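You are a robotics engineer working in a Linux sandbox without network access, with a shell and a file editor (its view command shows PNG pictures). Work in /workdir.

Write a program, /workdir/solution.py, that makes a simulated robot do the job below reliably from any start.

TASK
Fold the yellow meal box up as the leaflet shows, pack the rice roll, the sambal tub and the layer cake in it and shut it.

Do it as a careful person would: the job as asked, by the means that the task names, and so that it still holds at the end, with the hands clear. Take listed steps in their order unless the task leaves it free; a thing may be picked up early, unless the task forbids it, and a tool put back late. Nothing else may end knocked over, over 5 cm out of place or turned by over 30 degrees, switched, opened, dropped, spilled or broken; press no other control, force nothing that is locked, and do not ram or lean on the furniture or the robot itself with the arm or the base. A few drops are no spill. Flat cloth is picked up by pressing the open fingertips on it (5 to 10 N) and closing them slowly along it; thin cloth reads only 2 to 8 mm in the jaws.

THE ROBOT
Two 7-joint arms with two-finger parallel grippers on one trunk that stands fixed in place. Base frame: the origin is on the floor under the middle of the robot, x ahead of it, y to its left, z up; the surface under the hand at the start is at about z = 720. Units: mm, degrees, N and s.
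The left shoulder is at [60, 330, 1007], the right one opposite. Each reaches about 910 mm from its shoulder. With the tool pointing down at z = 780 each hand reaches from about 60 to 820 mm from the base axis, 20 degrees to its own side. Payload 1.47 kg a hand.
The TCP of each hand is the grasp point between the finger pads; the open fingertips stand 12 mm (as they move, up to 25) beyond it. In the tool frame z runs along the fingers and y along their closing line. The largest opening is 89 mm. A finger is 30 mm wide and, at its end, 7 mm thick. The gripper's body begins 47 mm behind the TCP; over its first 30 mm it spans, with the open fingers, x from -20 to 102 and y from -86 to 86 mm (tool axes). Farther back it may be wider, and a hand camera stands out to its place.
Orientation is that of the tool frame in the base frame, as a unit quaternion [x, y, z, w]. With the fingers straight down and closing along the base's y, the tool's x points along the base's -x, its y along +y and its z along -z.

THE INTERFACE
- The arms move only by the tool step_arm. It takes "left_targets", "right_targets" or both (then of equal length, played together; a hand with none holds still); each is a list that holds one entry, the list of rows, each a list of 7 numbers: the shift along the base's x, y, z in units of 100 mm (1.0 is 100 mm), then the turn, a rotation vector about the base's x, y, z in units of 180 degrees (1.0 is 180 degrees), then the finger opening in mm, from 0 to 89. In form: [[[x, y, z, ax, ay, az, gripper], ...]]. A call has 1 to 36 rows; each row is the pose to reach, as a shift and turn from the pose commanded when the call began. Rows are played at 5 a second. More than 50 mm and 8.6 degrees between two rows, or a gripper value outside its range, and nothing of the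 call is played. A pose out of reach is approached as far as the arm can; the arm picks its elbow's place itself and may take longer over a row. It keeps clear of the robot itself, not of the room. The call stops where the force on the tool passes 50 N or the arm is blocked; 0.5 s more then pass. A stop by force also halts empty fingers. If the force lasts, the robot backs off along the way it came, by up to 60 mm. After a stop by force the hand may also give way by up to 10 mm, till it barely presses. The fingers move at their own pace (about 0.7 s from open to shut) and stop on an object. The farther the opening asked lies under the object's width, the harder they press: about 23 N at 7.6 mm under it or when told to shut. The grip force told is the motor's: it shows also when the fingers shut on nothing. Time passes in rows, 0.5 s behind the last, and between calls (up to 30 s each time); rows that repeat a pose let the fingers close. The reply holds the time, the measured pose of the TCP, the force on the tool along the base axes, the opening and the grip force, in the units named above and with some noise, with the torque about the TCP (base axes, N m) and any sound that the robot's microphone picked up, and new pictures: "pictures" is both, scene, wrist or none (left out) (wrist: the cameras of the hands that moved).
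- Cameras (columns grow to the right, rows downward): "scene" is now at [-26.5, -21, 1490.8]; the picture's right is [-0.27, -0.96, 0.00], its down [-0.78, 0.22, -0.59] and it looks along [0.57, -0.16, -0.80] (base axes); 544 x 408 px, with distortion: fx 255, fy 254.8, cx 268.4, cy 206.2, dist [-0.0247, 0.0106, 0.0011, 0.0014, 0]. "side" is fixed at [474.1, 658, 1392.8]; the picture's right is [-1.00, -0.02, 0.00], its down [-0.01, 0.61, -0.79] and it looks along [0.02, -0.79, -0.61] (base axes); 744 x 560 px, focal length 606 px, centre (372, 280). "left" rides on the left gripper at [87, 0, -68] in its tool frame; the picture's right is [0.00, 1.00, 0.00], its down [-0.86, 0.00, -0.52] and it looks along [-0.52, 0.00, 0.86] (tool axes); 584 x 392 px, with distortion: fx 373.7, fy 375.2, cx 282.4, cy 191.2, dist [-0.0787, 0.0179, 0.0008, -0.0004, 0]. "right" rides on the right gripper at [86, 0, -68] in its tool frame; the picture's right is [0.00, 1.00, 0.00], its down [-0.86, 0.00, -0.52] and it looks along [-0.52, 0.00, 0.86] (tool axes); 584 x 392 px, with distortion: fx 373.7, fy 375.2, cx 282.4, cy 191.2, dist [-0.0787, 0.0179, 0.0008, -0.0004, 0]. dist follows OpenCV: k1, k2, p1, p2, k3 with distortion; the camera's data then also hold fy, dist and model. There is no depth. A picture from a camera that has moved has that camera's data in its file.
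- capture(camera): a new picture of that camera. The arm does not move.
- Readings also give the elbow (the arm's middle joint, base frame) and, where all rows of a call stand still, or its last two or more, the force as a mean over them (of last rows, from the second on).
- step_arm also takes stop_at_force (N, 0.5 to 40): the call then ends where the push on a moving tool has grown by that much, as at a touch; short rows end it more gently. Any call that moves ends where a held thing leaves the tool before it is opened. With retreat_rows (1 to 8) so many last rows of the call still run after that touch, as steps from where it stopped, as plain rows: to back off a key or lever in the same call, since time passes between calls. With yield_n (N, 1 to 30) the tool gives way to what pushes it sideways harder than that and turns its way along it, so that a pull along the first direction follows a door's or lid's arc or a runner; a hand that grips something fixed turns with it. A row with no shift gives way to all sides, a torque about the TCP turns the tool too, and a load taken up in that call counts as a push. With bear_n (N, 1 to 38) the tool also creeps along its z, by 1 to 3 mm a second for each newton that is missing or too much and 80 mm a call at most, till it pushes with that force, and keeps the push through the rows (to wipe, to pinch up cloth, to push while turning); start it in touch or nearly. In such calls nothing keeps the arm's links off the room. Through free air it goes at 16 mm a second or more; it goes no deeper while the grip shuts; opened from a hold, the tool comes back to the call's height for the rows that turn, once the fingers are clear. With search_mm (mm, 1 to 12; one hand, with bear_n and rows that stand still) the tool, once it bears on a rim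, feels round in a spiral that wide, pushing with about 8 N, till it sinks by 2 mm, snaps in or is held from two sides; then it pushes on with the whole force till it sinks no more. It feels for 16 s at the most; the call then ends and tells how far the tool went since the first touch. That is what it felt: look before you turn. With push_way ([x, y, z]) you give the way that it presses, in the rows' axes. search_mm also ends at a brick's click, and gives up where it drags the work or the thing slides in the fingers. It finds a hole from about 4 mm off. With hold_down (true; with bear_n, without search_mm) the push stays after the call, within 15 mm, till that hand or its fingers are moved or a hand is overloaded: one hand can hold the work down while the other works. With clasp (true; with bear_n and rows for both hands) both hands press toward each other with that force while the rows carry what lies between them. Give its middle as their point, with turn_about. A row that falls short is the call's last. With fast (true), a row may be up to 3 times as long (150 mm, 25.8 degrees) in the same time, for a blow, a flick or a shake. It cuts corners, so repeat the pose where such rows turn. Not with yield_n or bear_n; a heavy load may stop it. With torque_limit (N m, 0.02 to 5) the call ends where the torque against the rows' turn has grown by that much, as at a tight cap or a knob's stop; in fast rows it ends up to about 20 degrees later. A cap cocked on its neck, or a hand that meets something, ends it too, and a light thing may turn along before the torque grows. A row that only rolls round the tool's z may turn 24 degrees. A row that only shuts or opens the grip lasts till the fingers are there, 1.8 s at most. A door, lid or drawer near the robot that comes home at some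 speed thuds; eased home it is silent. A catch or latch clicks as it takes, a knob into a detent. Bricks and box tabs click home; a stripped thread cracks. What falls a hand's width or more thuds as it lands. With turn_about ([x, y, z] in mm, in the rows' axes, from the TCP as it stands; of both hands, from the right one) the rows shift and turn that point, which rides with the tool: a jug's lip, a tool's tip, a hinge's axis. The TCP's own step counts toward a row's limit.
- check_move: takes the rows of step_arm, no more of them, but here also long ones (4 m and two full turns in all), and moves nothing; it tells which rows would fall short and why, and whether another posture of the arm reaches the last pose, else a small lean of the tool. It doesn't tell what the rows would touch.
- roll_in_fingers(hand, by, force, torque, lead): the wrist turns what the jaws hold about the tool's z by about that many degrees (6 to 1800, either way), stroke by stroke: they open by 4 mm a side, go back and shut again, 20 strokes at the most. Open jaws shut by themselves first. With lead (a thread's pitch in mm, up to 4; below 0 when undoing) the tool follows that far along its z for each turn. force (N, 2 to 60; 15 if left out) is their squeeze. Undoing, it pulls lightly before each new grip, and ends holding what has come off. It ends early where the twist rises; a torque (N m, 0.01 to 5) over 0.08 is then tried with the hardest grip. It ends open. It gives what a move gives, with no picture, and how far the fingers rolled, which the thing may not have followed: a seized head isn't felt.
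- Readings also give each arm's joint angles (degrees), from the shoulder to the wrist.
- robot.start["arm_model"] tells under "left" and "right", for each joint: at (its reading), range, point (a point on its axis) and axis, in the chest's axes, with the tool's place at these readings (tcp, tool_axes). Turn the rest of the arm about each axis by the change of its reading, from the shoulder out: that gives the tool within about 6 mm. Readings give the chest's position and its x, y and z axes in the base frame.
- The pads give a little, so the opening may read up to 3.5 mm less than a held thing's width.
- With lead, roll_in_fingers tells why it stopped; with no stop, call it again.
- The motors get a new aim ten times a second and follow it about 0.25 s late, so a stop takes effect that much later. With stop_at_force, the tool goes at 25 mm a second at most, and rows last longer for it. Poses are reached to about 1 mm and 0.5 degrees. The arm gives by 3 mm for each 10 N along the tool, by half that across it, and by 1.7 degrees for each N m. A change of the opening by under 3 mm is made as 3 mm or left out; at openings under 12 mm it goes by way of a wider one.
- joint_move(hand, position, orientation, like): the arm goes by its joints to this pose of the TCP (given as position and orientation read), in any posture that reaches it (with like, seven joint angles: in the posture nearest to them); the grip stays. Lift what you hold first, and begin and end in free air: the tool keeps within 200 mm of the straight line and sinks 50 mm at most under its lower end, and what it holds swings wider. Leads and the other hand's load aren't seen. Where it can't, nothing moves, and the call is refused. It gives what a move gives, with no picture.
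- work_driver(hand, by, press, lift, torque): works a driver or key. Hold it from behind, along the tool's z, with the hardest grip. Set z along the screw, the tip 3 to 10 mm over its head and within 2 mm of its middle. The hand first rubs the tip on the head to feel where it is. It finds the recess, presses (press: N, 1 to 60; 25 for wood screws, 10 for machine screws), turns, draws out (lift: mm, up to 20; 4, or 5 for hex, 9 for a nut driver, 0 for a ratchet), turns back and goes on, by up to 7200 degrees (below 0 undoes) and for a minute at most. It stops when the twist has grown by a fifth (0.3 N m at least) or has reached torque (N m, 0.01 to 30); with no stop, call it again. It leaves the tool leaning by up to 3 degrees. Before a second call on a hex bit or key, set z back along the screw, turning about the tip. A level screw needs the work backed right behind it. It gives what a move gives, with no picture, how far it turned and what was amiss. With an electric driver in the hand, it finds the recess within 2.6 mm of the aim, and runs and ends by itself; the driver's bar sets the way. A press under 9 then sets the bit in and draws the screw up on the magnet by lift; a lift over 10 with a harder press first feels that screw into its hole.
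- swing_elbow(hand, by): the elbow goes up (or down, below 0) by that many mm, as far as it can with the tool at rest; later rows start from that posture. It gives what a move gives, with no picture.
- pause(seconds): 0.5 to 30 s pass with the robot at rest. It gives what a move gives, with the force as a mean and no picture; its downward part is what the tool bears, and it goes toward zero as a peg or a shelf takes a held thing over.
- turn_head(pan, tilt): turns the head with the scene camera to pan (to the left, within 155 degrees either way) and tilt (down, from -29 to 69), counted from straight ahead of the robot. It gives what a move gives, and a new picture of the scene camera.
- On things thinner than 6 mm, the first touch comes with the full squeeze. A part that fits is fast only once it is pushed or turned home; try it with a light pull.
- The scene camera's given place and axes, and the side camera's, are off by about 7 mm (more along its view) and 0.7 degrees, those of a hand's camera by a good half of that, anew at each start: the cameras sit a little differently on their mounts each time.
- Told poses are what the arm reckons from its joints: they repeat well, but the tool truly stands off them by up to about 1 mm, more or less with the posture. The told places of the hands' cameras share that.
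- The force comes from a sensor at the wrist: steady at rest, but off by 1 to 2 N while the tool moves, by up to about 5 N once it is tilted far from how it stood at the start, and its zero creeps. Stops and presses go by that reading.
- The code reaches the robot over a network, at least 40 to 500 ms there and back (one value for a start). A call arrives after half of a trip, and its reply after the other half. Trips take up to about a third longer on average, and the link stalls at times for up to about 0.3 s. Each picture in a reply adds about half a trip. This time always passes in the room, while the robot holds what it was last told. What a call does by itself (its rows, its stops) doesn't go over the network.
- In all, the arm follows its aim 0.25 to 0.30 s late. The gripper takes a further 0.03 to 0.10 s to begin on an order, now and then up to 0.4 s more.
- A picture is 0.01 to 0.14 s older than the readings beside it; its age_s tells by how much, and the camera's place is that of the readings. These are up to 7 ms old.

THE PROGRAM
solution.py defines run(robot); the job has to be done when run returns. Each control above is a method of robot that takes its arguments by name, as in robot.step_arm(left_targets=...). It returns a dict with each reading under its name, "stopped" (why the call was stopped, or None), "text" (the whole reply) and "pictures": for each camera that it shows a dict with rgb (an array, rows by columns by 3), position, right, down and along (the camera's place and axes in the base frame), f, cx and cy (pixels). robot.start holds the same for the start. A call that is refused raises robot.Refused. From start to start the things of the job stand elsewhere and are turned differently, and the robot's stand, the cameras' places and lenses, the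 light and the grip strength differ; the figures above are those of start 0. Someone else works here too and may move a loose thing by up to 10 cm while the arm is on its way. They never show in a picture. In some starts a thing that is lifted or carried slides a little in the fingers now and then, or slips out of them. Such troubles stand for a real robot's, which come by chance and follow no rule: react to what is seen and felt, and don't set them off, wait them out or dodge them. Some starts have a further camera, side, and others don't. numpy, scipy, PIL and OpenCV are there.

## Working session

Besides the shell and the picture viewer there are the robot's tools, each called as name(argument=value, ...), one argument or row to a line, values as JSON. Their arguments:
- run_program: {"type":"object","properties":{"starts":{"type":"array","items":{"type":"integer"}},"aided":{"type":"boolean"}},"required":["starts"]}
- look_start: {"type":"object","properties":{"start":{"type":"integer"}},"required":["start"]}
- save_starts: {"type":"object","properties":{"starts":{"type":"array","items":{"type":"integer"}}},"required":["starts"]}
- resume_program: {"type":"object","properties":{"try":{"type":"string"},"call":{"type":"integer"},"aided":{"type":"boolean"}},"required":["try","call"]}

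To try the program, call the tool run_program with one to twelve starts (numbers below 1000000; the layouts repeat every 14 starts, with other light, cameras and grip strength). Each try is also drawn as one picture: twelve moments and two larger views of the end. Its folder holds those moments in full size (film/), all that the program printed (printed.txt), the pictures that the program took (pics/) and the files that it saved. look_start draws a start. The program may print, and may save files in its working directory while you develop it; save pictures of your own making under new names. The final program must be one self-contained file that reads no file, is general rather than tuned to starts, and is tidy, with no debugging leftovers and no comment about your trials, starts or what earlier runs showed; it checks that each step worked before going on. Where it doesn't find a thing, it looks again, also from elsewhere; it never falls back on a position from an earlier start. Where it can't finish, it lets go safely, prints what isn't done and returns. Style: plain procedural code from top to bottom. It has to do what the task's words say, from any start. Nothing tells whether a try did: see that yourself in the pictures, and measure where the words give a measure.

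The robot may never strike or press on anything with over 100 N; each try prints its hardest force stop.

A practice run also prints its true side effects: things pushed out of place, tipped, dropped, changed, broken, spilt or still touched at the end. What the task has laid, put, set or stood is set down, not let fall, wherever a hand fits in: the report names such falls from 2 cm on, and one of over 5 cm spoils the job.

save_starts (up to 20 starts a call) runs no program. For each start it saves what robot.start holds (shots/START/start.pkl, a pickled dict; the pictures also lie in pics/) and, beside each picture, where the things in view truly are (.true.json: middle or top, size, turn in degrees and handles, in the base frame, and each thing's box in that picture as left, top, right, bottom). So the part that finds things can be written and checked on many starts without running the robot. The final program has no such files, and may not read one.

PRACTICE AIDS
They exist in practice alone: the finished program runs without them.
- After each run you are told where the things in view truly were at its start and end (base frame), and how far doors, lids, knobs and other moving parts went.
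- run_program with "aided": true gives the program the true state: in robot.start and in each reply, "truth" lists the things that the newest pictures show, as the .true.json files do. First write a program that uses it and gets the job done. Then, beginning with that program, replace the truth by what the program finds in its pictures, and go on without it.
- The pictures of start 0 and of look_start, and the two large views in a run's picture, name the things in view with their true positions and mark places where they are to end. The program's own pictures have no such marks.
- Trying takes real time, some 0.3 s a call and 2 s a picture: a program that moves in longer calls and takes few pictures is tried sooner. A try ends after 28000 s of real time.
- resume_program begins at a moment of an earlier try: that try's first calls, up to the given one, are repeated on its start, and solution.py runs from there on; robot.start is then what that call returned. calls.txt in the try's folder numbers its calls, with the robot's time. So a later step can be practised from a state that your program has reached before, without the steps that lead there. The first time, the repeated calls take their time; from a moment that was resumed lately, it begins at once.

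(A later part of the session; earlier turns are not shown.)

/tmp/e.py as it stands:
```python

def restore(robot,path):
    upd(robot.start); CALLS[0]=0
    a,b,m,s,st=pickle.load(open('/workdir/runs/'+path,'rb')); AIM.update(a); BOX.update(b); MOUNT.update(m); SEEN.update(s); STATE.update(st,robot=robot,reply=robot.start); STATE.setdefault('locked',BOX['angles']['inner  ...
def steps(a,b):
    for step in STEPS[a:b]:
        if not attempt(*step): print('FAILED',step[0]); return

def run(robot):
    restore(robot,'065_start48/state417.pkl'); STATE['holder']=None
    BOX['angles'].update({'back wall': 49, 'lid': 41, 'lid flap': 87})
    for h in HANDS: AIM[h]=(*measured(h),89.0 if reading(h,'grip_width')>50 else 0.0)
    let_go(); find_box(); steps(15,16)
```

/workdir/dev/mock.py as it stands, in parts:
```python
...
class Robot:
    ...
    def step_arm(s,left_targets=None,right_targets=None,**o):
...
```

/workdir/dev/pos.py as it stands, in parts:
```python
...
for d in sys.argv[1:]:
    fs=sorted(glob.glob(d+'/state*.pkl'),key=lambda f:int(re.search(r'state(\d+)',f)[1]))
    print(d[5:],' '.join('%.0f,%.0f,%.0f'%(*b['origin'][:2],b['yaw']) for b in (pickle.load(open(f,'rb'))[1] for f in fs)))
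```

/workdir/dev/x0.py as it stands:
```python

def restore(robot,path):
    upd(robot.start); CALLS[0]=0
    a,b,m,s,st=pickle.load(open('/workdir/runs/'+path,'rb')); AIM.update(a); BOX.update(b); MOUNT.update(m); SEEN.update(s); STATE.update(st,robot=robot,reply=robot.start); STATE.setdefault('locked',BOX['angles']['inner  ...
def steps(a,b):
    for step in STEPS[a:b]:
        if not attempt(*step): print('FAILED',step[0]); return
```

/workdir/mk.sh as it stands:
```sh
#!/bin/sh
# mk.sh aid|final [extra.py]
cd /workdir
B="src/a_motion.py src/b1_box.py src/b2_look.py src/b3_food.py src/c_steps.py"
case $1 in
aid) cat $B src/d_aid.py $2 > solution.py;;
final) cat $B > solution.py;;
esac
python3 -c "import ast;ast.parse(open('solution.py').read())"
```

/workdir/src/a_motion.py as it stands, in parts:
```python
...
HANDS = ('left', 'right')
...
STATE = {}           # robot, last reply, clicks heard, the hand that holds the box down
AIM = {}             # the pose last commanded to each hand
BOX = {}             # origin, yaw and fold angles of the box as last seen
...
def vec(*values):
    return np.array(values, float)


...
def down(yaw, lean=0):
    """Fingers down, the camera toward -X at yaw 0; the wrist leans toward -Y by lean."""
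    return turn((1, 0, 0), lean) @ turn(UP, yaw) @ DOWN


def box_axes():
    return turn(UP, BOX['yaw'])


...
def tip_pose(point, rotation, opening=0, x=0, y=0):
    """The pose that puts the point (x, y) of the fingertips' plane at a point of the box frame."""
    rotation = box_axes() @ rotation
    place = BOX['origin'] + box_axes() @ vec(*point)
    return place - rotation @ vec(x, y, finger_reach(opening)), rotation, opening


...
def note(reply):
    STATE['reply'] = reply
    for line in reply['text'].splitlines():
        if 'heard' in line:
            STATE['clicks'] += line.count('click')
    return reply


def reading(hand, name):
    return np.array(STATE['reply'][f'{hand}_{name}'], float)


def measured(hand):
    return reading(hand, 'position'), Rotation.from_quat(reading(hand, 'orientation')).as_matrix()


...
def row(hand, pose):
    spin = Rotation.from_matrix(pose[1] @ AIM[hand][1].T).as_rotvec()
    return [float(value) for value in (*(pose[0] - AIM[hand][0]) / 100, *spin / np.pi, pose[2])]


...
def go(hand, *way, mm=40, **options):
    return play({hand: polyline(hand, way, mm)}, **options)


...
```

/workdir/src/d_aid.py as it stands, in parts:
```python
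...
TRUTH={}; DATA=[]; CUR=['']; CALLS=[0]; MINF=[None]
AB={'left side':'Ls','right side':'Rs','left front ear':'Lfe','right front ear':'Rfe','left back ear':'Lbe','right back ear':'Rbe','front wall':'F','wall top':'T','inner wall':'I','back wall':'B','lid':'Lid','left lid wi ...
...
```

run_program(
  starts=[56,57,59,61,63,65],
  aided=true,
)

```text
start 56: the program ran to its end; ended at 278 s after 165 calls; force stops 0; side effects: none; picture: runs/069_start56/film.png
truly, at the start (base frame, mm): yellow meal box middle [520.0, -91.0, 721.0], turned -9.0 degrees; rice roll middle [460.0, -404.0, 738.0], turned 74.0 degrees; yellow meal box inside top [520.0, -89.0, 723.0], turned -9.0 degrees; sambal tub middle [532.0, -424.0, 738.0], turned 74.0 degrees; layer cake middle [605.0, -445.0, 738.0], turned 74.0 degrees; yellow meal box left side middle [401.0, -73.0, 721.0], turned to -0.0 degrees (shut 90.0, open 0.0); yellow meal box left back ear middle [417.0, 29.0, 721.0], turned to 0.0 degrees (shut 90.0, open 0.0); yellow meal box left front ear middle [385.0, -174.0, 721.0], turned to -0.0 degrees (shut 90.0, open 0.0); serving tray middle [532.0, -424.0, 725.0], turned 74.0 degrees; yellow meal box back wall middle [536.0, 14.0, 721.0], turned to -0.0 degrees (shut 90.0, open 0.0); yellow meal box left lid wing middle [444.0, 133.0, 721.0], turned to 0.0 degrees (shut 90.0, open 0.0); yellow meal box front wall middle [504.0, -195.0, 721.0], turned to -0.0 degrees (shut 90.0, open 0.0); yellow meal box lid middle [552.0, 113.0, 721.0], turned to 0.0 degrees (shut 90.0, open 0.0); yellow meal box wall top middle [499.0, -227.0, 721.0], turned to -0.0 degrees (shut 90.0, open 0.0); yellow meal box inner wall middle [494.0, -259.0, 721.0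], turned to 0.0 degrees (shut 90.0, open 0.0); yellow meal box right side middle [639.0, -109.0, 721.0], turned to -0.0 degrees (shut 90.0, open 0.0)
truly, at the end (base frame, mm): yellow meal box middle [489.0, 67.0, 722.0], turned -19.0 degrees; rice roll middle [460.0, -404.0, 738.0], turned 74.0 degrees; yellow meal box inside top [490.0, 68.0, 723.0], turned -19.0 degrees; sambal tub middle [532.0, -424.0, 738.0], turned 74.0 degrees; layer cake middle [605.0, -445.0, 738.0], turned 74.0 degrees; yellow meal box right front ear middle [535.0, -58.0, 751.0], turned to 11.3 degrees (shut 90.0, open 0.0); yellow meal box back wall middle [524.0, 166.0, 721.0], turned to 0.2 degrees (shut 90.0, open 0.0); yellow meal box right back ear middle [622.0, 123.0, 751.0], turned to -34.4 degrees (shut 90.0, open 0.0); yellow meal box left back ear middle [422.0, 195.0, 750.0], turned to -29.1 degrees (shut 90.0, open 0.0); yellow meal box right side middle [574.0, 37.0, 751.0], turned to 92.3 degrees (shut 90.0, open 0.0); yellow meal box left side middle [403.0, 97.0, 751.0], turned to 89.9 degrees (shut 90.0, open 0.0); yellow meal box front wall middle [454.0, -33.0, 722.0], turned to -0.7 degrees (shut 90.0, open 0.0); yellow meal box wall top middle [444.0, -64.0, 722.0], turned to 1.0 degrees (shut 90.0, open 0.0); yellow meal box inner wall middle [433.0, -94.0, 722.0], turned to 1.2 degrees (shut 90.0, open 0.0); yellow meal box lid middle [557.0, 261.0, 721.0], turned to -0.0 degrees (shut 90.0, open 0.0); yellow meal box right lid wing middle [661.0, 228.0, 722.0], turned to 0.1 degrees (shut 90.0, open 0.0)
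truly, parts that move: yellow meal box left side turns from 90 (shut) to 0 (open) degrees: -0 at the start, -0 to 154 on the way, 89.9 at the end; yellow meal box left back ear turns from 90 (shut) to 0 (open) degrees: 0 at the start, -55.6 to 0 on the way, -29.1 at the end; yellow meal box left front ear turns from 90 (shut) to 0 (open) degrees: -0 at the start, -55.6 to -0 on the way, -29.1 at the end; yellow meal box back wall turns from 90 (shut) to 0 (open) degrees: -0 at the start, -0 to 0.3 on the way, 0.2 at the end; yellow meal box left lid wing turns from 90 (shut) to 0 (open) degrees: 0 at the start, 0 to 0 on the way, 0 at the end; yellow meal box front wall turns from 90 (shut) to 0 (open) degrees: -0 at the start, -0.9 to -0 on the way, -0.7 at the end; yellow meal box lid turns from 90 (shut) to 0 (open) degrees: 0 at the start, 0 to 0 on the way, -0 at the end; yellow meal box wall top turns from 90 (shut) to 0 (open) degrees: -0 at the start, -0.1 to 1.1 on the way, 1 at the end
Trying to fold in the front ears: the right front ear jams
Trying to fold in the front ears: the right front ear jams
Trying to fold in the front ears: the right front ear jams
Not done: fold in the front ears, fold in the back ears, fold and lock the front wall, draw the box over, crease the left wing, crease the right wing, crease the flap, raise the back wall, pack the rice roll, pack the sambal tub, pack the layer cake, shut the lid

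start 57: the program ran to its end; ended at 288 s after 176 calls; force stops 0; side effects: none; picture: runs/069_start57/film.png
truly, at the start (base frame, mm): yellow meal box middle [575.0, 8.0, 721.0], turned -26.0 degrees; rice roll middle [437.0, -418.0, 738.0], turned 179.0 degrees; yellow meal box inside top [576.0, 9.0, 723.0], turned -26.0 degrees; sambal tub middle [438.0, -343.0, 738.0], turned 179.0 degrees; layer cake middle [439.0, -268.0, 738.0], turned 179.0 degrees; yellow meal box left front ear middle [422.0, -33.0, 721.0], turned to -0.0 degrees (shut 90.0, open 0.0); yellow meal box left side middle [467.0, 60.0, 721.0], turned to -0.0 degrees (shut 90.0, open 0.0); serving tray middle [438.0, -343.0, 725.0], turned 179.0 degrees; yellow meal box front wall middle [530.0, -88.0, 721.0], turned to -0.0 degrees (shut 90.0, open 0.0); yellow meal box wall top middle [516.0, -117.0, 721.0], turned to -0.0 degrees (shut 90.0, open 0.0); yellow meal box inner wall middle [502.0, -146.0, 721.0], turned to -0.0 degrees (shut 90.0, open 0.0); yellow meal box left back ear middle [511.0, 152.0, 721.0], turned to 0.0 degrees (shut 90.0, open 0.0); yellow meal box back wall middle [621.0, 103.0, 721.0], turned to -0.0 degrees (shut 90.0, open 0.0); yellow meal box right front ear middle [640.0, -137.0, 721.0], turned to -0.0 degrees (shut 90.0, open 0.0); yellow meal box right side middle [684.0, -45.0, 721.0], turned to -0.0 degrees (shut 90.0, open 0.0); yellow meal box right back ear middle [728.0, 48.0, 721.0], turned to 0.0 degrees (shut 90.0, open 0.0)
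truly, at the end (base frame, mm): yellow meal box middle [488.0, 66.0, 722.0], turned -20.0 degrees; rice roll middle [437.0, -418.0, 738.0], turned 179.0 degrees; yellow meal box inside top [488.0, 68.0, 723.0], turned -20.0 degrees; sambal tub middle [438.0, -343.0, 738.0], turned 179.0 degrees; layer cake middle [439.0, -268.0, 738.0], turned 179.0 degrees; yellow meal box right front ear middle [534.0, -58.0, 751.0], turned to 9.5 degrees (shut 90.0, open 0.0); yellow meal box back wall middle [523.0, 166.0, 721.0], turned to 0.2 degrees (shut 90.0, open 0.0); yellow meal box right back ear middle [621.0, 122.0, 751.0], turned to -35.8 degrees (shut 90.0, open 0.0); yellow meal box left back ear middle [422.0, 195.0, 750.0], turned to -26.0 degrees (shut 90.0, open 0.0); yellow meal box right side middle [573.0, 36.0, 751.0], turned to 92.6 degrees (shut 90.0, open 0.0); yellow meal box front wall middle [452.0, -33.0, 722.0], turned to -0.7 degrees (shut 90.0, open 0.0); yellow meal box left side middle [401.0, 97.0, 751.0], turned to 89.1 degrees (shut 90.0, open 0.0); yellow meal box wall top middle [442.0, -64.0, 722.0], turned to 1.1 degrees (shut 90.0, open 0.0); yellow meal box inner wall middle [431.0, -94.0, 722.0], turned to 1.2 degrees (shut 90.0, open 0.0); yellow meal box lid middle [557.0, 261.0, 721.0], turned to 0.0 degrees (shut 90.0, open 0.0); yellow meal box right lid wing middle [661.0, 228.0, 722.0], turned to 0.0 degrees (shut 90.0, open 0.0)
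truly, parts that move: yellow meal box left front ear turns from 90 (shut) to 0 (open) degrees: -0 at the start, -50.9 to -0 on the way, -26 at the end; yellow meal box left side turns from 90 (shut) to 0 (open) degrees: -0 at the start, -0 to 152.7 on the way, 89.1 at the end; yellow meal box front wall turns from 90 (shut) to 0 (open) degrees: -0 at the start, -1.1 to -0 on the way, -0.7 at the end; yellow meal box wall top turns from 90 (shut) to 0 (open) degrees: -0 at the start, -0.1 to 1.2 on the way, 1.1 at the end; yellow meal box inner wall turns from 90 (shut) to 0 (open) degrees: -0 at the start, -0 to 1.3 on the way, 1.2 at the end; yellow meal box left back ear turns from 90 (shut) to 0 (open) degrees: 0 at the start, -50.9 to 0 on the way, -26 at the end; yellow meal box back wall turns from 90 (shut) to 0 (open) degrees: -0 at the start, -0 to 0.3 on the way, 0.2 at the end; yellow meal box right front ear turns from 90 (shut) to 0 (open) degrees: -0 at the start, -68.1 to 21.7 on the way, 9.5 at the end
Trying to fold in the front ears: the right front ear jams
Trying to fold in the front ears: the right front ear jams
Trying to fold in the front ears: the right front ear jams
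Not done: fold in the front ears, fold in the back ears, fold and lock the front wall, draw the box over, crease the left wing, crease the right wing, crease the flap, raise the back wall, pack the rice roll, pack the sambal tub, pack the layer cake, shut the lid

start 59: the program ran to its end; ended at 261 s after 145 calls; force stops 0; side effects: none; picture: runs/069_start59/film.png
truly, at the start (base frame, mm): yellow meal box middle [544.0, -16.0, 721.0], turned 5.0 degrees; rice roll middle [539.0, -304.0, 738.0], turned 25.0 degrees; yellow meal box inside top [544.0, -14.0, 723.0], turned 5.0 degrees; sambal tub middle [571.0, -372.0, 738.0], turned 25.0 degrees; layer cake middle [603.0, -440.0, 738.0], turned 25.0 degrees; yellow meal box left back ear middle [416.0, 76.0, 721.0], turned to 0.0 degrees (shut 90.0, open 0.0); yellow meal box back wall middle [535.0, 89.0, 721.0], turned to -0.0 degrees (shut 90.0, open 0.0); yellow meal box left side middle [424.0, -26.0, 721.0], turned to -0.0 degrees (shut 90.0, open 0.0); yellow meal box left lid wing middle [418.0, 183.0, 721.0], turned to 0.0 degrees (shut 90.0, open 0.0); yellow meal box lid middle [527.0, 189.0, 721.0], turned to 0.0 degrees (shut 90.0, open 0.0); serving tray middle [571.0, -372.0, 725.0], turned 25.0 degrees; yellow meal box right back ear middle [656.0, 96.0, 721.0], turned to 0.0 degrees (shut 90.0, open 0.0); yellow meal box left front ear middle [433.0, -129.0, 721.0], turned to -0.0 degrees (shut 90.0, open 0.0); yellow meal box lid flap middle [519.0, 285.0, 721.0], turned to 0.0 degrees (shut 90.0, open 0.0); yellow meal box right lid wing middle [635.0, 202.0, 721.0], turned to 0.0 degrees (shut 90.0, open 0.0); yellow meal box front wall middle [553.0, -122.0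, 721.0], turned to -0.0 degrees (shut 90.0, open 0.0)
truly, at the end (base frame, mm): yellow meal box middle [490.0, 68.0, 722.0], turned -18.0 degrees; rice roll middle [539.0, -304.0, 738.0], turned 25.0 degrees; yellow meal box inside top [490.0, 70.0, 723.0], turned -18.0 degrees; sambal tub middle [571.0, -372.0, 738.0], turned 25.0 degrees; layer cake middle [603.0, -440.0, 738.0], turned 25.0 degrees; yellow meal box right front ear middle [536.0, -54.0, 751.0], turned to 13.8 degrees (shut 90.0, open 0.0); yellow meal box back wall middle [523.0, 169.0, 721.0], turned to 0.2 degrees (shut 90.0, open 0.0); yellow meal box right back ear middle [623.0, 126.0, 751.0], turned to -36.1 degrees (shut 90.0, open 0.0); yellow meal box left back ear middle [421.0, 196.0, 750.0], turned to -27.8 degrees (shut 90.0, open 0.0); yellow meal box right side middle [575.0, 40.0, 751.0], turned to 92.8 degrees (shut 90.0, open 0.0); yellow meal box front wall middle [456.0, -32.0, 722.0], turned to -0.7 degrees (shut 90.0, open 0.0); yellow meal box wall top middle [446.0, -63.0, 722.0], turned to 1.1 degrees (shut 90.0, open 0.0); yellow meal box left side middle [403.0, 98.0, 751.0], turned to 89.6 degrees (shut 90.0, open 0.0); yellow meal box inner wall middle [436.0, -93.0, 722.0], turned to 1.2 degrees (shut 90.0, open 0.0); yellow meal box lid middle [555.0, 264.0, 721.0], turned to -0.0 degrees (shut 90.0, open 0.0); yellow meal box right lid wing middle [660.0, 233.0, 722.0], turned to 0.0 degrees (shut 90.0, open 0.0)
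truly, parts that move: yellow meal box left back ear turns from 90 (shut) to 0 (open) degrees: 0 at the start, -53.7 to 0 on the way, -27.8 at the end; yellow meal box back wall turns from 90 (shut) to 0 (open) degrees: -0 at the start, -0 to 0.2 on the way, 0.2 at the end; yellow meal box left side turns from 90 (shut) to 0 (open) degrees: -0 at the start, -0 to 153.5 on the way, 89.6 at the end; yellow meal box left lid wing turns from 90 (shut) to 0 (open) degrees: 0 at the start, 0 to 0 on the way, 0 at the end; yellow meal box lid turns from 90 (shut) to 0 (open) degrees: 0 at the start, 0 to 0 on the way, -0 at the end; yellow meal box right back ear turns from 90 (shut) to 0 (open) degrees: 0 at the start, -68 to 0 on the way, -36.1 at the end; yellow meal box left front ear turns from 90 (shut) to 0 (open) degrees: -0 at the start, -53.8 to -0 on the way, -27.9 at the end; yellow meal box lid flap turns from 90 (shut) to 0 (open) degrees: 0 at the start, 0 to 0 on the way, 0 at the end
Trying to fold in the front ears: the right front ear jams
Trying to fold in the front ears: the right front ear jams
Trying to fold in the front ears: the right front ear jams
Not done: fold in the front ears, fold in the back ears, fold and lock the front wall, draw the box over, crease the left wing, crease the right wing, crease the flap, raise the back wall, pack the rice roll, pack the sambal tub, pack the layer cake, shut the lid

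start 61: the program ran to its end; ended at 291 s after 150 calls; force stops 0; side effects: none; picture: runs/069_start61/film.png
truly, at the start (base frame, mm): yellow meal box middle [601.0, 39.0, 721.0], turned -6.0 degrees; rice roll middle [670.0, -350.0, 738.0], turned -116.0 degrees; yellow meal box inside top [602.0, 41.0, 723.0], turned -6.0 degrees; sambal tub middle [603.0, -317.0, 738.0], turned -116.0 degrees; layer cake middle [535.0, -284.0, 738.0], turned -116.0 degrees; yellow meal box left side middle [482.0, 52.0, 721.0], turned to -0.0 degrees (shut 90.0, open 0.0); yellow meal box left back ear middle [493.0, 154.0, 721.0], turned to 0.0 degrees (shut 90.0, open 0.0); yellow meal box left front ear middle [470.0, -50.0, 721.0], turned to -0.0 degrees (shut 90.0, open 0.0); yellow meal box back wall middle [613.0, 144.0, 721.0], turned to -0.0 degrees (shut 90.0, open 0.0); yellow meal box left lid wing middle [516.0, 259.0, 721.0], turned to 0.0 degrees (shut 90.0, open 0.0); yellow meal box front wall middle [590.0, -66.0, 721.0], turned to -0.0 degrees (shut 90.0, open 0.0); yellow meal box inner wall middle [583.0, -130.0, 721.0], turned to 0.0 degrees (shut 90.0, open 0.0); serving tray middle [603.0, -317.0, 725.0], turned -116.0 degrees; yellow meal box wall top middle [586.0, -98.0, 721.0], turned to -0.0 degrees (shut 90.0, open 0.0); yellow meal box lid middle [624.0, 244.0, 721.0], turned to 0.0 degrees (shut 90.0, open 0.0); yellow meal box right side middle [721.0, 26.0, 721.0], turned to -0.0 degrees (shut 90.0, open 0.0)
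truly, at the end (base frame, mm): yellow meal box middle [488.0, 67.0, 722.0], turned -19.0 degrees; rice roll middle [670.0, -350.0, 738.0], turned -116.0 degrees; yellow meal box inside top [489.0, 69.0, 723.0], turned -19.0 degrees; sambal tub middle [603.0, -317.0, 738.0], turned -116.0 degrees; layer cake middle [535.0, -284.0, 738.0], turned -116.0 degrees; yellow meal box right front ear middle [534.0, -56.0, 751.0], turned to 15.3 degrees (shut 90.0, open 0.0); yellow meal box back wall middle [523.0, 167.0, 722.0], turned to 0.2 degrees (shut 90.0, open 0.0); yellow meal box right back ear middle [621.0, 125.0, 751.0], turned to -33.6 degrees (shut 90.0, open 0.0); yellow meal box left back ear middle [421.0, 195.0, 750.0], turned to -28.3 degrees (shut 90.0, open 0.0); yellow meal box right side middle [574.0, 38.0, 751.0], turned to 92.2 degrees (shut 90.0, open 0.0); yellow meal box left side middle [402.0, 97.0, 751.0], turned to 89.8 degrees (shut 90.0, open 0.0); yellow meal box front wall middle [454.0, -33.0, 722.0], turned to -0.7 degrees (shut 90.0, open 0.0); yellow meal box wall top middle [444.0, -63.0, 722.0], turned to 1.1 degrees (shut 90.0, open 0.0); yellow meal box inner wall middle [433.0, -94.0, 722.0], turned to 1.2 degrees (shut 90.0, open 0.0); yellow meal box lid middle [555.0, 262.0, 722.0], turned to -0.0 degrees (shut 90.0, open 0.0); yellow meal box right lid wing middle [660.0, 230.0, 722.0], turned to 0.0 degrees (shut 90.0, open 0.0)
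truly, parts that move: yellow meal box left side turns from 90 (shut) to 0 (open) degrees: -0 at the start, -0 to 153.6 on the way, 89.8 at the end; yellow meal box left back ear turns from 90 (shut) to 0 (open) degrees: 0 at the start, -54 to 0 on the way, -28.3 at the end; yellow meal box left front ear turns from 90 (shut) to 0 (open) degrees: -0 at the start, -54.1 to -0 on the way, -28.3 at the end; yellow meal box back wall turns from 90 (shut) to 0 (open) degrees: -0 at the start, -0 to 0.3 on the way, 0.2 at the end; yellow meal box left lid wing turns from 90 (shut) to 0 (open) degrees: 0 at the start, 0 to 0 on the way, 0 at the end; yellow meal box front wall turns from 90 (shut) to 0 (open) degrees: -0 at the start, -1 to -0 on the way, -0.7 at the end; yellow meal box inner wall turns from 90 (shut) to 0 (open) degrees: 0 at the start, 0 to 1.3 on the way, 1.2 at the end; yellow meal box wall top turns from 90 (shut) to 0 (open) degrees: -0 at the start, -0.1 to 1.2 on the way, 1.1 at the end
Trying to fold in the front ears: the right front ear jams
Trying to fold in the front ears: the right front ear jams
Trying to fold in the front ears: the right front ear jams
Not done: fold in the front ears, fold in the back ears, fold and lock the front wall, draw the box over, crease the left wing, crease the right wing, crease the flap, raise the back wall, pack the rice roll, pack the sambal tub, pack the layer cake, shut the lid

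start 63: the program ran to its end; ended at 312 s after 173 calls; force stops 0; side effects: none; picture: runs/069_start63/film.png
truly, at the start (base frame, mm): yellow meal box middle [483.0, -101.0, 721.0], turned 15.0 degrees; rice roll middle [452.0, -549.0, 738.0], turned 146.0 degrees; yellow meal box inside top [482.0, -100.0, 723.0], turned 15.0 degrees; sambal tub middle [495.0, -487.0, 738.0], turned 146.0 degrees; layer cake middle [537.0, -425.0, 738.0], turned 146.0 degrees; serving tray middle [495.0, -487.0, 725.0], turned 146.0 degrees; yellow meal box back wall middle [456.0, 1.0, 721.0], turned to -0.0 degrees (shut 90.0, open 0.0); yellow meal box lid middle [431.0, 98.0, 721.0], turned to -0.0 degrees (shut 90.0, open 0.0); yellow meal box right back ear middle [574.0, 28.0, 721.0], turned to 0.0 degrees (shut 90.0, open 0.0); yellow meal box left back ear middle [340.0, -32.0, 721.0], turned to 0.0 degrees (shut 90.0, open 0.0); yellow meal box right side middle [600.0, -71.0, 721.0], turned to -0.0 degrees (shut 90.0, open 0.0); yellow meal box left side middle [366.0, -132.0, 721.0], turned to 0.0 degrees (shut 90.0, open 0.0); yellow meal box right lid wing middle [536.0, 129.0, 721.0], turned to 0.0 degrees (shut 90.0, open 0.0); yellow meal box left lid wing middle [325.0, 74.0, 721.0], turned to 0.0 degrees (shut 90.0, open 0.0); yellow meal box front wall middle [509.0, -204.0, 721.0], turned to -0.0 degrees (shut 90.0, open 0.0); yellow meal box inner wall middle [526.0, -266.0, 721.0], turned to 0.0 degrees (shut 90.0, open 0.0)
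truly, at the end (base frame, mm): yellow meal box middle [489.0, 67.0, 722.0], turned -19.0 degrees; rice roll middle [452.0, -549.0, 738.0], turned 146.0 degrees; yellow meal box inside top [490.0, 69.0, 723.0], turned -19.0 degrees; sambal tub middle [495.0, -487.0, 738.0], turned 146.0 degrees; layer cake middle [537.0, -425.0, 738.0], turned 146.0 degrees; yellow meal box right front ear middle [536.0, -57.0, 751.0], turned to 10.7 degrees (shut 90.0, open 0.0); yellow meal box back wall middle [524.0, 167.0, 721.0], turned to 0.2 degrees (shut 90.0, open 0.0); yellow meal box right back ear middle [622.0, 124.0, 751.0], turned to -35.5 degrees (shut 90.0, open 0.0); yellow meal box left back ear middle [422.0, 195.0, 750.0], turned to -28.3 degrees (shut 90.0, open 0.0); yellow meal box right side middle [574.0, 37.0, 751.0], turned to 92.6 degrees (shut 90.0, open 0.0); yellow meal box front wall middle [455.0, -33.0, 722.0], turned to -0.7 degrees (shut 90.0, open 0.0); yellow meal box wall top middle [444.0, -64.0, 722.0], turned to 1.1 degrees (shut 90.0, open 0.0); yellow meal box left side middle [403.0, 97.0, 751.0], turned to 89.7 degrees (shut 90.0, open 0.0); yellow meal box inner wall middle [434.0, -94.0, 722.0], turned to 1.2 degrees (shut 90.0, open 0.0); yellow meal box lid middle [557.0, 262.0, 721.0], turned to -0.0 degrees (shut 90.0, open 0.0); yellow meal box right lid wing middle [661.0, 229.0, 722.0], turned to 0.0 degrees (shut 90.0, open 0.0)
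truly, parts that move: yellow meal box back wall turns from 90 (shut) to 0 (open) degrees: -0 at the start, -0 to 0.2 on the way, 0.2 at the end; yellow meal box lid turns from 90 (shut) to 0 (open) degrees: -0 at the start, -0 to -0 on the way, -0 at the end; yellow meal box right back ear turns from 90 (shut) to 0 (open) degrees: 0 at the start, -67.1 to 0 on the way, -35.5 at the end; yellow meal box left back ear turns from 90 (shut) to 0 (open) degrees: 0 at the start, -54.2 to 0 on the way, -28.3 at the end; yellow meal box right side turns from 90 (shut) to 0 (open) degrees: -0 at the start, -0 to 157.6 on the way, 92.6 at the end; yellow meal box left side turns from 90 (shut) to 0 (open) degrees: 0 at the start, 0 to 153.6 on the way, 89.7 at the end; yellow meal box right lid wing turns from 90 (shut) to 0 (open) degrees: 0 at the start, 0 to 0 on the way, 0 at the end; yellow meal box left lid wing turns from 90 (shut) to 0 (open) degrees: 0 at the start, 0 to 0.1 on the way, 0.1 at the end
Trying to fold in the front ears: the right front ear jams
Trying to fold in the front ears: the right front ear jams
Trying to fold in the front ears: the right front ear jams
Not done: fold in the front ears, fold in the back ears, fold and lock the front wall, draw the box over, crease the left wing, crease the right wing, crease the flap, raise the back wall, pack the rice roll, pack the sambal tub, pack the layer cake, shut the lid

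start 65: the program ran to its end; ended at 306 s after 174 calls; force stops 0; side effects: none; picture: runs/069_start65/film.png
truly, at the start (base frame, mm): yellow meal box middle [620.0, 26.0, 721.0], turned -22.0 degrees; rice roll middle [662.0, -292.0, 738.0], turned -7.0 degrees; yellow meal box inside top [621.0, 28.0, 723.0], turned -22.0 degrees; sambal tub middle [653.0, -367.0, 738.0], turned -7.0 degrees; layer cake middle [644.0, -441.0, 738.0], turned -7.0 degrees; yellow meal box left front ear middle [470.0, -24.0, 721.0], turned to -0.0 degrees (shut 90.0, open 0.0); yellow meal box inner wall middle [557.0, -132.0, 721.0], turned to -0.0 degrees (shut 90.0, open 0.0); yellow meal box left side middle [508.0, 71.0, 721.0], turned to -0.0 degrees (shut 90.0, open 0.0); serving tray middle [653.0, -367.0, 725.0], turned -7.0 degrees; yellow meal box wall top middle [569.0, -102.0, 721.0], turned to -0.0 degrees (shut 90.0, open 0.0); yellow meal box left back ear middle [546.0, 166.0, 721.0], turned to 0.0 degrees (shut 90.0, open 0.0); yellow meal box front wall middle [581.0, -72.0, 721.0], turned to -0.0 degrees (shut 90.0, open 0.0); yellow meal box right front ear middle [694.0, -114.0, 721.0], turned to -0.0 degrees (shut 90.0, open 0.0); yellow meal box back wall middle [660.0, 125.0, 721.0], turned to -0.0 degrees (shut 90.0, open 0.0)
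truly, at the end (base frame, mm): yellow meal box middle [529.0, 57.0, 722.0], turned -9.0 degrees; rice roll middle [662.0, -292.0, 738.0], turned -7.0 degrees; yellow meal box inside top [529.0, 59.0, 723.0], turned -9.0 degrees; sambal tub middle [653.0, -367.0, 738.0], turned -7.0 degrees; layer cake middle [644.0, -441.0, 738.0], turned -7.0 degrees; yellow meal box left front ear middle [426.0, -30.0, 751.0], turned to 6.9 degrees (shut 90.0, open 0.0); yellow meal box left back ear middle [440.0, 172.0, 750.0], turned to -26.9 degrees (shut 90.0, open 0.0); yellow meal box back wall middle [545.0, 162.0, 721.0], turned to 0.2 degrees (shut 90.0, open 0.0); yellow meal box left side middle [438.0, 71.0, 751.0], turned to 90.1 degrees (shut 90.0, open 0.0); yellow meal box right back ear middle [650.0, 137.0, 751.0], turned to -35.8 degrees (shut 90.0, open 0.0); yellow meal box right side middle [618.0, 44.0, 751.0], turned to 91.9 degrees (shut 90.0, open 0.0); yellow meal box front wall middle [513.0, -47.0, 722.0], turned to -0.7 degrees (shut 90.0, open 0.0); yellow meal box wall top middle [508.0, -79.0, 722.0], turned to 1.1 degrees (shut 90.0, open 0.0); yellow meal box lid middle [560.0, 261.0, 721.0], turned to -0.0 degrees (shut 90.0, open 0.0); yellow meal box inner wall middle [503.0, -111.0, 723.0], turned to 1.3 degrees (shut 90.0, open 0.0); yellow meal box right front ear middle [578.0, -24.0, 750.0], turned to 90.8 degrees (shut 90.0, open 0.0)
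truly, parts that move: yellow meal box left front ear turns from 90 (shut) to 0 (open) degrees: -0 at the start, -52.3 to 9.2 on the way, 6.9 at the end; yellow meal box inner wall turns from 90 (shut) to 0 (open) degrees: -0 at the start, -0 to 1.3 on the way, 1.3 at the end; yellow meal box left side turns from 90 (shut) to 0 (open) degrees: -0 at the start, -0 to 153.1 on the way, 90.1 at the end; yellow meal box wall top turns from 90 (shut) to 0 (open) degrees: -0 at the start, -0 to 1.3 on the way, 1.1 at the end; yellow meal box left back ear turns from 90 (shut) to 0 (open) degrees: 0 at the start, -52.3 to 0.1 on the way, -26.9 at the end; yellow meal box front wall turns from 90 (shut) to 0 (open) degrees: -0 at the start, -0.9 to -0 on the way, -0.7 at the end; yellow meal box right front ear turns from 90 (shut) to 0 (open) degrees: -0 at the start, -68.1 to 155.7 on the way, 90.8 at the end; yellow meal box back wall turns from 90 (shut) to 0 (open) degrees: -0 at the start, -0 to 0.2 on the way, 0.2 at the end
Trying to fold in the front ears: the right front ear jams
Trying to fold in the front ears: the right front ear jams
Trying to fold in the front ears: the left front ear jams
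Not done: fold in the front ears, fold in the back ears, fold and lock the front wall, draw the box over, crease the left wing, crease the right wing, crease the flap, raise the back wall, pack the rice roll, pack the sambal tub, pack the layer cake, shut the lid
```

```bash
cd /workdir; grep -h "fold_ear" runs/069_start56/trace.txt runs/069_start65/trace.txt | cut -c1-230; ls runs/069_start56/film
```

```text
94 177s travel<fold_ear l[-2,103,3]F[-4,1,18]g0/17 r[159,-114,7]F[0,-1,0]g0/19 Ls=90 Rs=92 Lfe=-29 Rfe=-34 Lbe=-29 Rbe=-34 box=[-1, 1, 1],0.0,0  
95 182s fold_ear<fold_ears l[-2,104,4]F[0,0,1]g0/19 r[74,-112,10]F[0,-1,0]g0/19 Ls=90 Rs=94 Lfe=-29 Rfe=17 Lbe=-29 Rbe=-34 F=-1 T=1 I=1 box=[-14, 12, 2],-3.0,0  stopped in row 15 (right hand): the force on the tool changed by as m
96 183s fold_ear<fold_ears l[-2,104,4]F[0,0,1]g0/17 r[74,-111,82]F[0,-1,0]g50/0 Ls=90 Rs=92 Lfe=-29 Rfe=10 Lbe=-29 Rbe=-34 F=-1 T=1 I=1 box=[-19, 16, 2],-4.0,0  
126 222s travel<fold_ear l[-1,102,3]F[-4,0,19]g0/17 r[158,-114,7]F[0,-1,0]g0/17 Ls=90 Rs=92 Lfe=-29 Rfe=10 Lbe=-29 Rbe=-34 box=[-1, 0, 1],-0.2,0  
128 228s fold_ear<fold_ears l[-1,104,4]F[-1,1,2]g0/17 r[74,-111,10]F[0,-1,0]g0/17 Ls=90 Rs=94 Lfe=-29 Rfe=20 Lbe=-29 Rbe=-34 F=-1 T=1 I=1 box=[-13, 11, 2],-3.2,0  stopped in row 15 (right hand): the force on the tool changed by as
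129 229s fold_ear<fold_ears l[-1,103,4]F[0,0,1]g0/17 r[74,-111,82]F[0,-1,0]g50/0 Ls=90 Rs=92 Lfe=-29 Rfe=11 Lbe=-29 Rbe=-34 F=-1 T=1 I=1 box=[-17, 15, 2],-4.2,0  
159 267s travel<fold_ear l[-2,103,3]F[-6,1,21]g0/17 r[159,-113,8]F[0,-1,0]g0/18 Ls=90 Rs=92 Lfe=-29 Rfe=11 Lbe=-29 Rbe=-34 box=[0, 0, 2],-0.1,0  
161 272s fold_ear<fold_ears l[-2,104,3]F[0,0,2]g0/17 r[76,-110,10]F[0,-1,0]g0/18 Ls=90 Rs=94 Lfe=-29 Rfe=20 Lbe=-29 Rbe=-34 F=-1 T=1 I=1 box=[-12, 11, 2],-3.1,0  stopped in row 15 (right hand): the force on the tool changed by as 
162 274s fold_ear<fold_ears l[-1,104,4]F[0,0,1]g0/17 r[75,-110,82]F[0,-1,0]g50/0 Ls=90 Rs=92 Lfe=-29 Rfe=11 Lbe=-29 Rbe=-34 F=-1 T=1 I=1 box=[-18, 15, 2],-4.1,0  
94 178s travel<fold_ear l[-3,103,3]F[-5,0,18]g0/22 r[157,-112,7]F[0,0,0]g0/22 Ls=90 Rs=92 Lfe=-27 Rfe=-36 Lbe=-27 Rbe=-36 box=[1, 1, 2],-0.3,0  
95 183s fold_ear<fold_ears l[-3,105,3]F[-1,0,2]g0/22 r[72,-110,10]F[0,0,0]g0/22 Ls=90 Rs=94 Lfe=-27 Rfe=22 Lbe=-27 Rbe=-36 F=-1 T=1 I=1 box=[-12, 13, 2],-3.3,0  stopped in row 16 (right hand): the force on the tool changed by as m
96 184s fold_ear<fold_ears l[-3,105,3]F[0,0,1]g0/22 r[73,-110,81]F[0,0,0]g50/0 Ls=90 Rs=93 Lfe=-27 Rfe=9 Lbe=-27 Rbe=-36 F=-1 T=1 I=1 box=[-19, 18, 2],-5.3,0  
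127 221s travel<fold_ear l[-2,103,3]F[-4,0,18]g0/22 r[159,-113,7]F[0,0,0]g0/23 Ls=90 Rs=92 Lfe=-27 Rfe=9 Lbe=-27 Rbe=-36 box=[2, 1, 2],-0.4,0  
128 226s fold_ear<fold_ears l[-1,104,4]F[-1,0,2]g0/22 r[74,-111,10]F[0,0,0]g0/23 Ls=89 Rs=94 Lfe=-27 Rfe=17 Lbe=-27 Rbe=-36 F=-1 T=1 I=1 box=[-13, 15, 2],-3.4,0  stopped in row 16 (right hand): the force on the tool changed by as 
129 228s fold_ear<fold_ears l[-1,104,4]F[0,0,1]g0/22 r[74,-111,81]F[0,0,0]g50/0 Ls=89 Rs=93 Lfe=-27 Rfe=10 Lbe=-27 Rbe=-36 F=-1 T=1 I=1 box=[-17, 17, 2],-4.4,0  
158 265s travel<fold_ear l[-2,104,3]F[-4,0,19]g0/22 r[160,-114,7]F[0,0,0]g0/23 Ls=89 Rs=92 Lfe=-27 Rfe=10 Lbe=-27 Rbe=-36 box=[1, 1, 2],0.5,0  
160 276s fold_ear<fold_ears l[-2,104,3]F[-4,1,19]g0/22 r[81,-59,22]F[0,-1,0]g50/0 Ls=89 Rs=85 Lfe=-27 Rfe=128 Lbe=-27 Rbe=-36 T=1 I=1 box=[1, 2, 2],-0.5,0  
161 277s fold_ear<fold_ears l[-2,104,3]F[-4,1,19]g0/23 r[88,-53,22]F[0,0,0]g50/1 Ls=89 Rs=83 Lfe=-27 Rfe=139 Lbe=-27 Rbe=-36 T=1 I=1 box=[1, 2, 2],-0.5,0  
162 278s fold_ear<fold_ears l[-2,104,3]F[-4,1,19]g0/22 r[78,-53,22]F[0,-1,0]g33/1 Ls=89 Rs=88 Lfe=-27 Rfe=139 Lbe=-27 Rbe=-36 T=1 I=1 box=[1, 2, 2],-0.5,0  
163 279s fold_ear<fold_ears l[-2,104,3]F[-4,1,19]g0/22 r[84,-48,22]F[-1,0,0]g21/0 Ls=89 Rs=89 Lfe=-27 Rfe=156 Lbe=-27 Rbe=-36 T=1 I=1 box=[1, 2, 2],-0.5,0  
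164 284s pause<fold_ear l[-2,104,3]F[-4,1,18]g0/22 r[84,-48,22]F[0,0,-1]g21/0 Ls=89 Rs=89 Lfe=-27 Rfe=156 Lbe=-27 Rbe=-36 T=1 I=1 box=[1, 2, 2],-0.5,0  
165 288s fold_ear<fold_ears l[-2,104,3]F[-4,1,19]g0/22 r[54,-49,42]F[0,1,0]g89/0 Ls=89 Rs=92 Lfe=-27 Rfe=91 Lbe=-27 Rbe=-36 T=1 I=1 box=[1, 2, 2],-0.5,0  
166 290s fold_ear<fold_ears l[-2,104,3]F[-4,1,18]g0/22 r[54,-49,94]F[0,0,0]g89/0 Ls=89 Rs=92 Lfe=-27 Rfe=91 Lbe=-27 Rbe=-36 T=1 I=1 box=[1, 2, 2],-0.5,0  
167 292s travel<fold_ears l[-2,104,3]F[-3,1,18]g0/22 r[1,-150,129]F[0,0,-1]g89/0 Ls=89 Rs=92 Lfe=-27 Rfe=91 Lbe=-27 Rbe=-36 T=1 I=1 box=[1, 2, 2],-0.5,0  
169 297s travel<fold_ear l[-2,103,3]F[-4,1,19]g0/21 r[-157,-113,6]F[0,1,0]g0/22 Ls=89 Rs=92 Lfe=-27 Rfe=91 Lbe=-27 Rbe=-36 T=1 I=1 box=[1, 1, 2],-0.0,0  
170 301s fold_ear<fold_ears l[-1,105,3]F[-1,0,2]g0/22 r[-72,-111,8]F[0,0,-1]g0/22 Ls=91 Rs=92 Lfe=9 Rfe=91 Lbe=-27 Rbe=-36 F=-1 T=1 I=1 box=[19, 13, 2],5.0,0  stopped in row 14 (right hand): the force on the tool changed by as muc
171 303s fold_ear<fold_ears l[0,105,3]F[0,0,2]g0/22 r[-73,-111,79]F[1,1,0]g50/0 Ls=90 Rs=92 Lfe=7 Rfe=91 Lbe=-27 Rbe=-36 F=-1 T=1 I=1 box=[24, 16, 2],6.0,0  
00_0s.png
01_16s.png
02_38s.png
03_63s.png
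04_79s.png
05_101s.png
06_129s.png
07_155s.png
08_187s.png
09_208s.png
10_245s.png
11_278s.png
```

View /workdir/runs/069_start56/film.png

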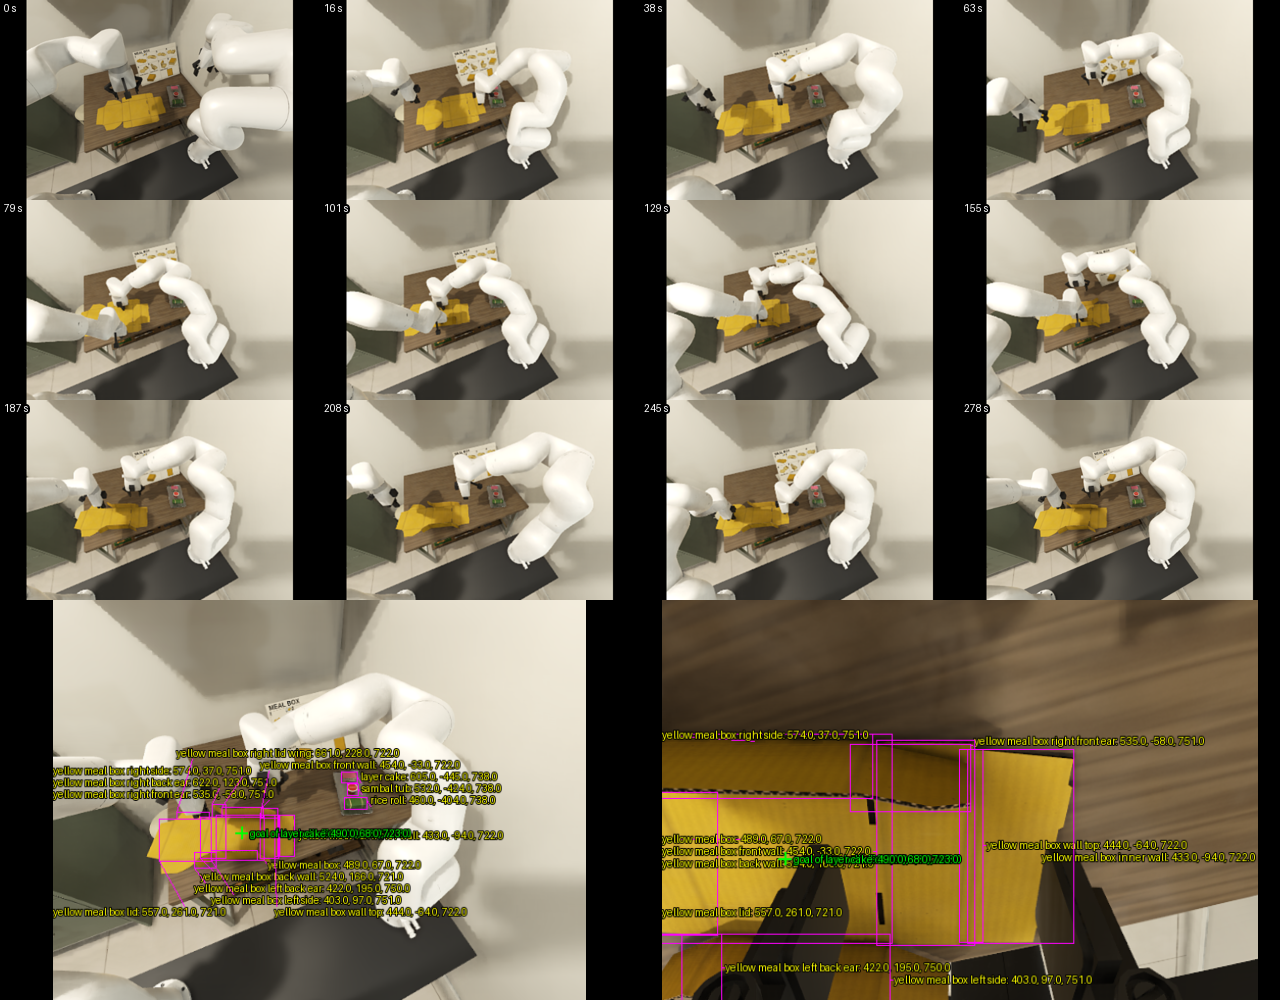

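```bash
cd /workdir; ls runs/069_start56/state*; sed -n '90,96p' runs/069_start56/calls.txt; cat > dev/j1.py <<'E'

def run(robot):
    restore(robot,'069_start56/state83.pkl' if 0 else '069_start56/STATEFILE'); STATE['holder']=None
    for h in HANDS: AIM[h]=(*measured(h),0.0)
    b=TRUTH['box']; BOX.update(origin=vec(*b['centre'][:2],720),yaw=b['yaw'])
    def pad(inward,beyond,height): return tip_pose((91.5-inward,-73.3-beyond,height),down(180),0)
    def show(t):
        f=box_axes().T@reading('right','ft_force'); p=box_axes().T@(measured('right')[0]-BOX['origin'])
        print(t,np.round(p,1),np.round(f,1),np.round(box_axes().T@reading('right','torque'),2),*(f"{AB[k]}={TRUTH[k]['now']:.1f}" for k in ('right side','right front ear','front wall','wall top','inner wall')),np.round(box_axes().T@(vec(*TRUTH['box']['centre'])-BOX['origin']),1),TRUTH['box']['tilt'])
    show('s')
    for i in (-40,-30,-22,-18,-14,-11,-8,-5,-2,1,4,7,10):
        go('right',pad(i,40,7),pad(i,40,7),mm=8); show(i)
    print(TRUTH['right front ear']); print(TRUTH['front wall']); print(TRUTH['right side'])
    note(robot.step_arm(right_targets=[[row('right',AIM['right'])]],pictures='both'))
E
python3 - <<'E'
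import glob,re
n=max(int(re.findall(r'state(\d+)',f)[0]) for f in glob.glob('/workdir/runs/069_start56/state*') if int(re.findall(r'state(\d+)',f)[0])<94)
s=open('/workdir/dev/j1.py').read().replace("'069_start56/state83.pkl' if 0 else ","").replace('STATEFILE',f'state{n}.pkl'); open('/workdir/dev/j1.py','w').write(s)
E
cat dev/x0.py dev/j1.py > /tmp/e.py; ./mk.sh aid /tmp/e.py
```

```text
runs/069_start56/state129.pkl
runs/069_start56/state162.pkl
runs/069_start56/state20.pkl
runs/069_start56/state40.pkl
runs/069_start56/state62.pkl
runs/069_start56/state83.pkl
runs/069_start56/state96.pkl
90 170.0 s step_arm
91 171.0 s swing_elbow
92 172.6 s step_arm
93 172.8 s capture
94 176.7 s step_arm
95 181.8 s step_arm
96 183.4 s step_arm
```

resume_program(
  try="069_start56",
  call=94,
  aided=true,
)

```text
start 56: the program crashed; ended at 177 s after 0 calls; force stops 0; side effects: meal box back is still touched; picture: runs/070_start56/film.png
truly, at the start (base frame, mm): yellow meal box middle [520.0, -91.0, 721.0], turned -9.0 degrees; rice roll middle [460.0, -404.0, 738.0], turned 74.0 degrees; yellow meal box inside top [520.0, -89.0, 723.0], turned -9.0 degrees; sambal tub middle [532.0, -424.0, 738.0], turned 74.0 degrees; layer cake middle [605.0, -445.0, 738.0], turned 74.0 degrees; yellow meal box left side middle [401.0, -73.0, 721.0], turned to -0.0 degrees (shut 90.0, open 0.0); yellow meal box left back ear middle [417.0, 29.0, 721.0], turned to 0.0 degrees (shut 90.0, open 0.0); yellow meal box left front ear middle [385.0, -174.0, 721.0], turned to -0.0 degrees (shut 90.0, open 0.0); serving tray middle [532.0, -424.0, 725.0], turned 74.0 degrees; yellow meal box back wall middle [536.0, 14.0, 721.0], turned to -0.0 degrees (shut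 90.0, open 0.0); yellow meal box left lid wing middle [444.0, 133.0, 721.0], turned to 0.0 degrees (shut 90.0, open 0.0); yellow meal box front wall middle [504.0, -195.0, 721.0], turned to -0.0 degrees (shut 90.0, open 0.0); yellow meal box lid middle [552.0, 113.0, 721.0], turned to 0.0 degrees (shut 90.0, open 0.0); yellow meal box wall top middle [499.0, -227.0, 721.0], turned to -0.0 degrees (shut 90.0, open 0.0); yellow meal box inner wall middle [494.0, -259.0, 721.0], turned to 0.0 degrees (shut 90.0, open 0.0); yellow meal box right side middle [639.0, -109.0, 721.0], turned to -0.0 degrees (shut 90.0, open 0.0)
truly, at the end (base frame, mm): yellow meal box middle [506.0, 43.0, 721.0], turned -14.0 degrees; rice roll middle [460.0, -404.0, 738.0], turned 74.0 degrees; yellow meal box inside top [507.0, 44.0, 723.0], turned -14.0 degrees; sambal tub middle [532.0, -424.0, 738.0], turned 74.0 degrees; layer cake middle [605.0, -445.0, 738.0], turned 74.0 degrees; yellow meal box back wall middle [532.0, 145.0, 721.0], turned to -0.0 degrees (shut 90.0, open 0.0); yellow meal box right front ear middle [587.0, -78.0, 751.0], turned to -34.4 degrees (shut 90.0, open 0.0); yellow meal box left back ear middle [428.0, 164.0, 751.0], turned to -29.1 degrees (shut 90.0, open 0.0); yellow meal box lid middle [557.0, 243.0, 721.0], turned to 0.0 degrees (shut 90.0, open 0.0); yellow meal box right back ear middle [634.0, 111.0, 751.0], turned to -34.4 degrees (shut 90.0, open 0.0); yellow meal box right side middle [594.0, 21.0, 751.0], turned to 92.0 degrees (shut 90.0, open 0.0); yellow meal box left side middle [418.0, 65.0, 751.0], turned to 90.5 degrees (shut 90.0, open 0.0); yellow meal box left lid wing middle [452.0, 273.0, 722.0], turned to 0.0 degrees (shut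 90.0, open 0.0); yellow meal box right lid wing middle [663.0, 219.0, 722.0], turned to 0.0 degrees (shut 90.0, open 0.0); yellow meal box front wall middle [481.0, -60.0, 722.0], turned to 0.0 degrees (shut 90.0, open 0.0); yellow meal box wall top middle [473.0, -91.0, 722.0], turned to -0.1 degrees (shut 90.0, open 0.0)
truly, parts that move: yellow meal box left side turns from 90 (shut) to 0 (open) degrees: -0 at the start, -0 to 154 on the way, 90.5 at the end; yellow meal box left back ear turns from 90 (shut) to 0 (open) degrees: 0 at the start, -55.6 to 0 on the way, -29.1 at the end; yellow meal box left front ear turns from 90 (shut) to 0 (open) degrees: -0 at the start, -55.6 to -0 on the way, -29.2 at the end; yellow meal box back wall turns from 90 (shut) to 0 (open) degrees: -0 at the start, -0 to -0 on the way, -0 at the end; yellow meal box left lid wing turns from 90 (shut) to 0 (open) degrees: 0 at the start, 0 to 0 on the way, 0 at the end; yellow meal box front wall turns from 90 (shut) to 0 (open) degrees: -0 at the start, -0 to -0 on the way, 0 at the end; yellow meal box lid turns from 90 (shut) to 0 (open) degrees: 0 at the start, 0 to 0 on the way, 0 at the end; yellow meal box wall top turns from 90 (shut) to 0 (open) degrees: -0 at the start, -0.1 to -0 on the way, -0.1 at the end
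Traceback (most recent call last):
  File "solution.py", line 1313, in run
    show('s')
    ~~~~^^^^^
  File "solution.py", line 1312, in show
    print(t,np.round(p,1),np.round(f,1),np.round(box_axes().T@reading('right','torque'),2),*(f"{AB[k]}={TRUTH[k]['now']:.1f}" for k in ('right side','right front ear','front wall','wall top','inner wall')),np.round(box_axes().T@(vec(*TRUTH['box']['centre'])-BOX['origin']),1),TRUTH['box']['tilt'])
    ~~~~~^^^^^^^^^^^^^^^^^^^^^^^^^^^^^^^^^^^^^^^^^^^^^^^^^^^^^^^^^^^^^^^^^^^^^^^^^^^^^^^^^^^^^^^^^^^^^^^^^^^^^^^^^^^^^^^^^^^^^^^^^^^^^^^^^^^^^^^^^^^^^^^^^^^^^^^^^^^^^^^^^^^^^^^^^^^^^^^^^^^^^^^^^^^^^^^^^^^^^^^^^^^^^^^^^^^^^^^^^^^^^^^^^^^^^^^^^^^^^^^^^^^^^^^^^^^^^^^^^^^^^^^^^^^^^^^^^^^^^^^^^^^^^^^^
  File "solution.py", line 1312, in <genexpr>
    print(t,np.round(p,1),np.round(f,1),np.round(box_axes().T@reading('right','torque'),2),*(f"{AB[k]}={TRUTH[k]['now']:.1f}" for k in ('right side','right front ear','front wall','wall top','inner wall')),np.round(box_axes().T@(vec(*TRUTH['box']['centre'])-BOX['origin']),1),TRUTH['box']['tilt'])
                                                                                                        ~~~~~^^^
KeyError: 'inner wall'
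```

```bash
cd /workdir; sed -i "s/'wall top','inner wall'))/'wall top','inner wall') if k in TRUTH)/" dev/j1.py; cat dev/x0.py dev/j1.py > /tmp/e.py; ./mk.sh aid /tmp/e.py
```

```text
(no output)
```

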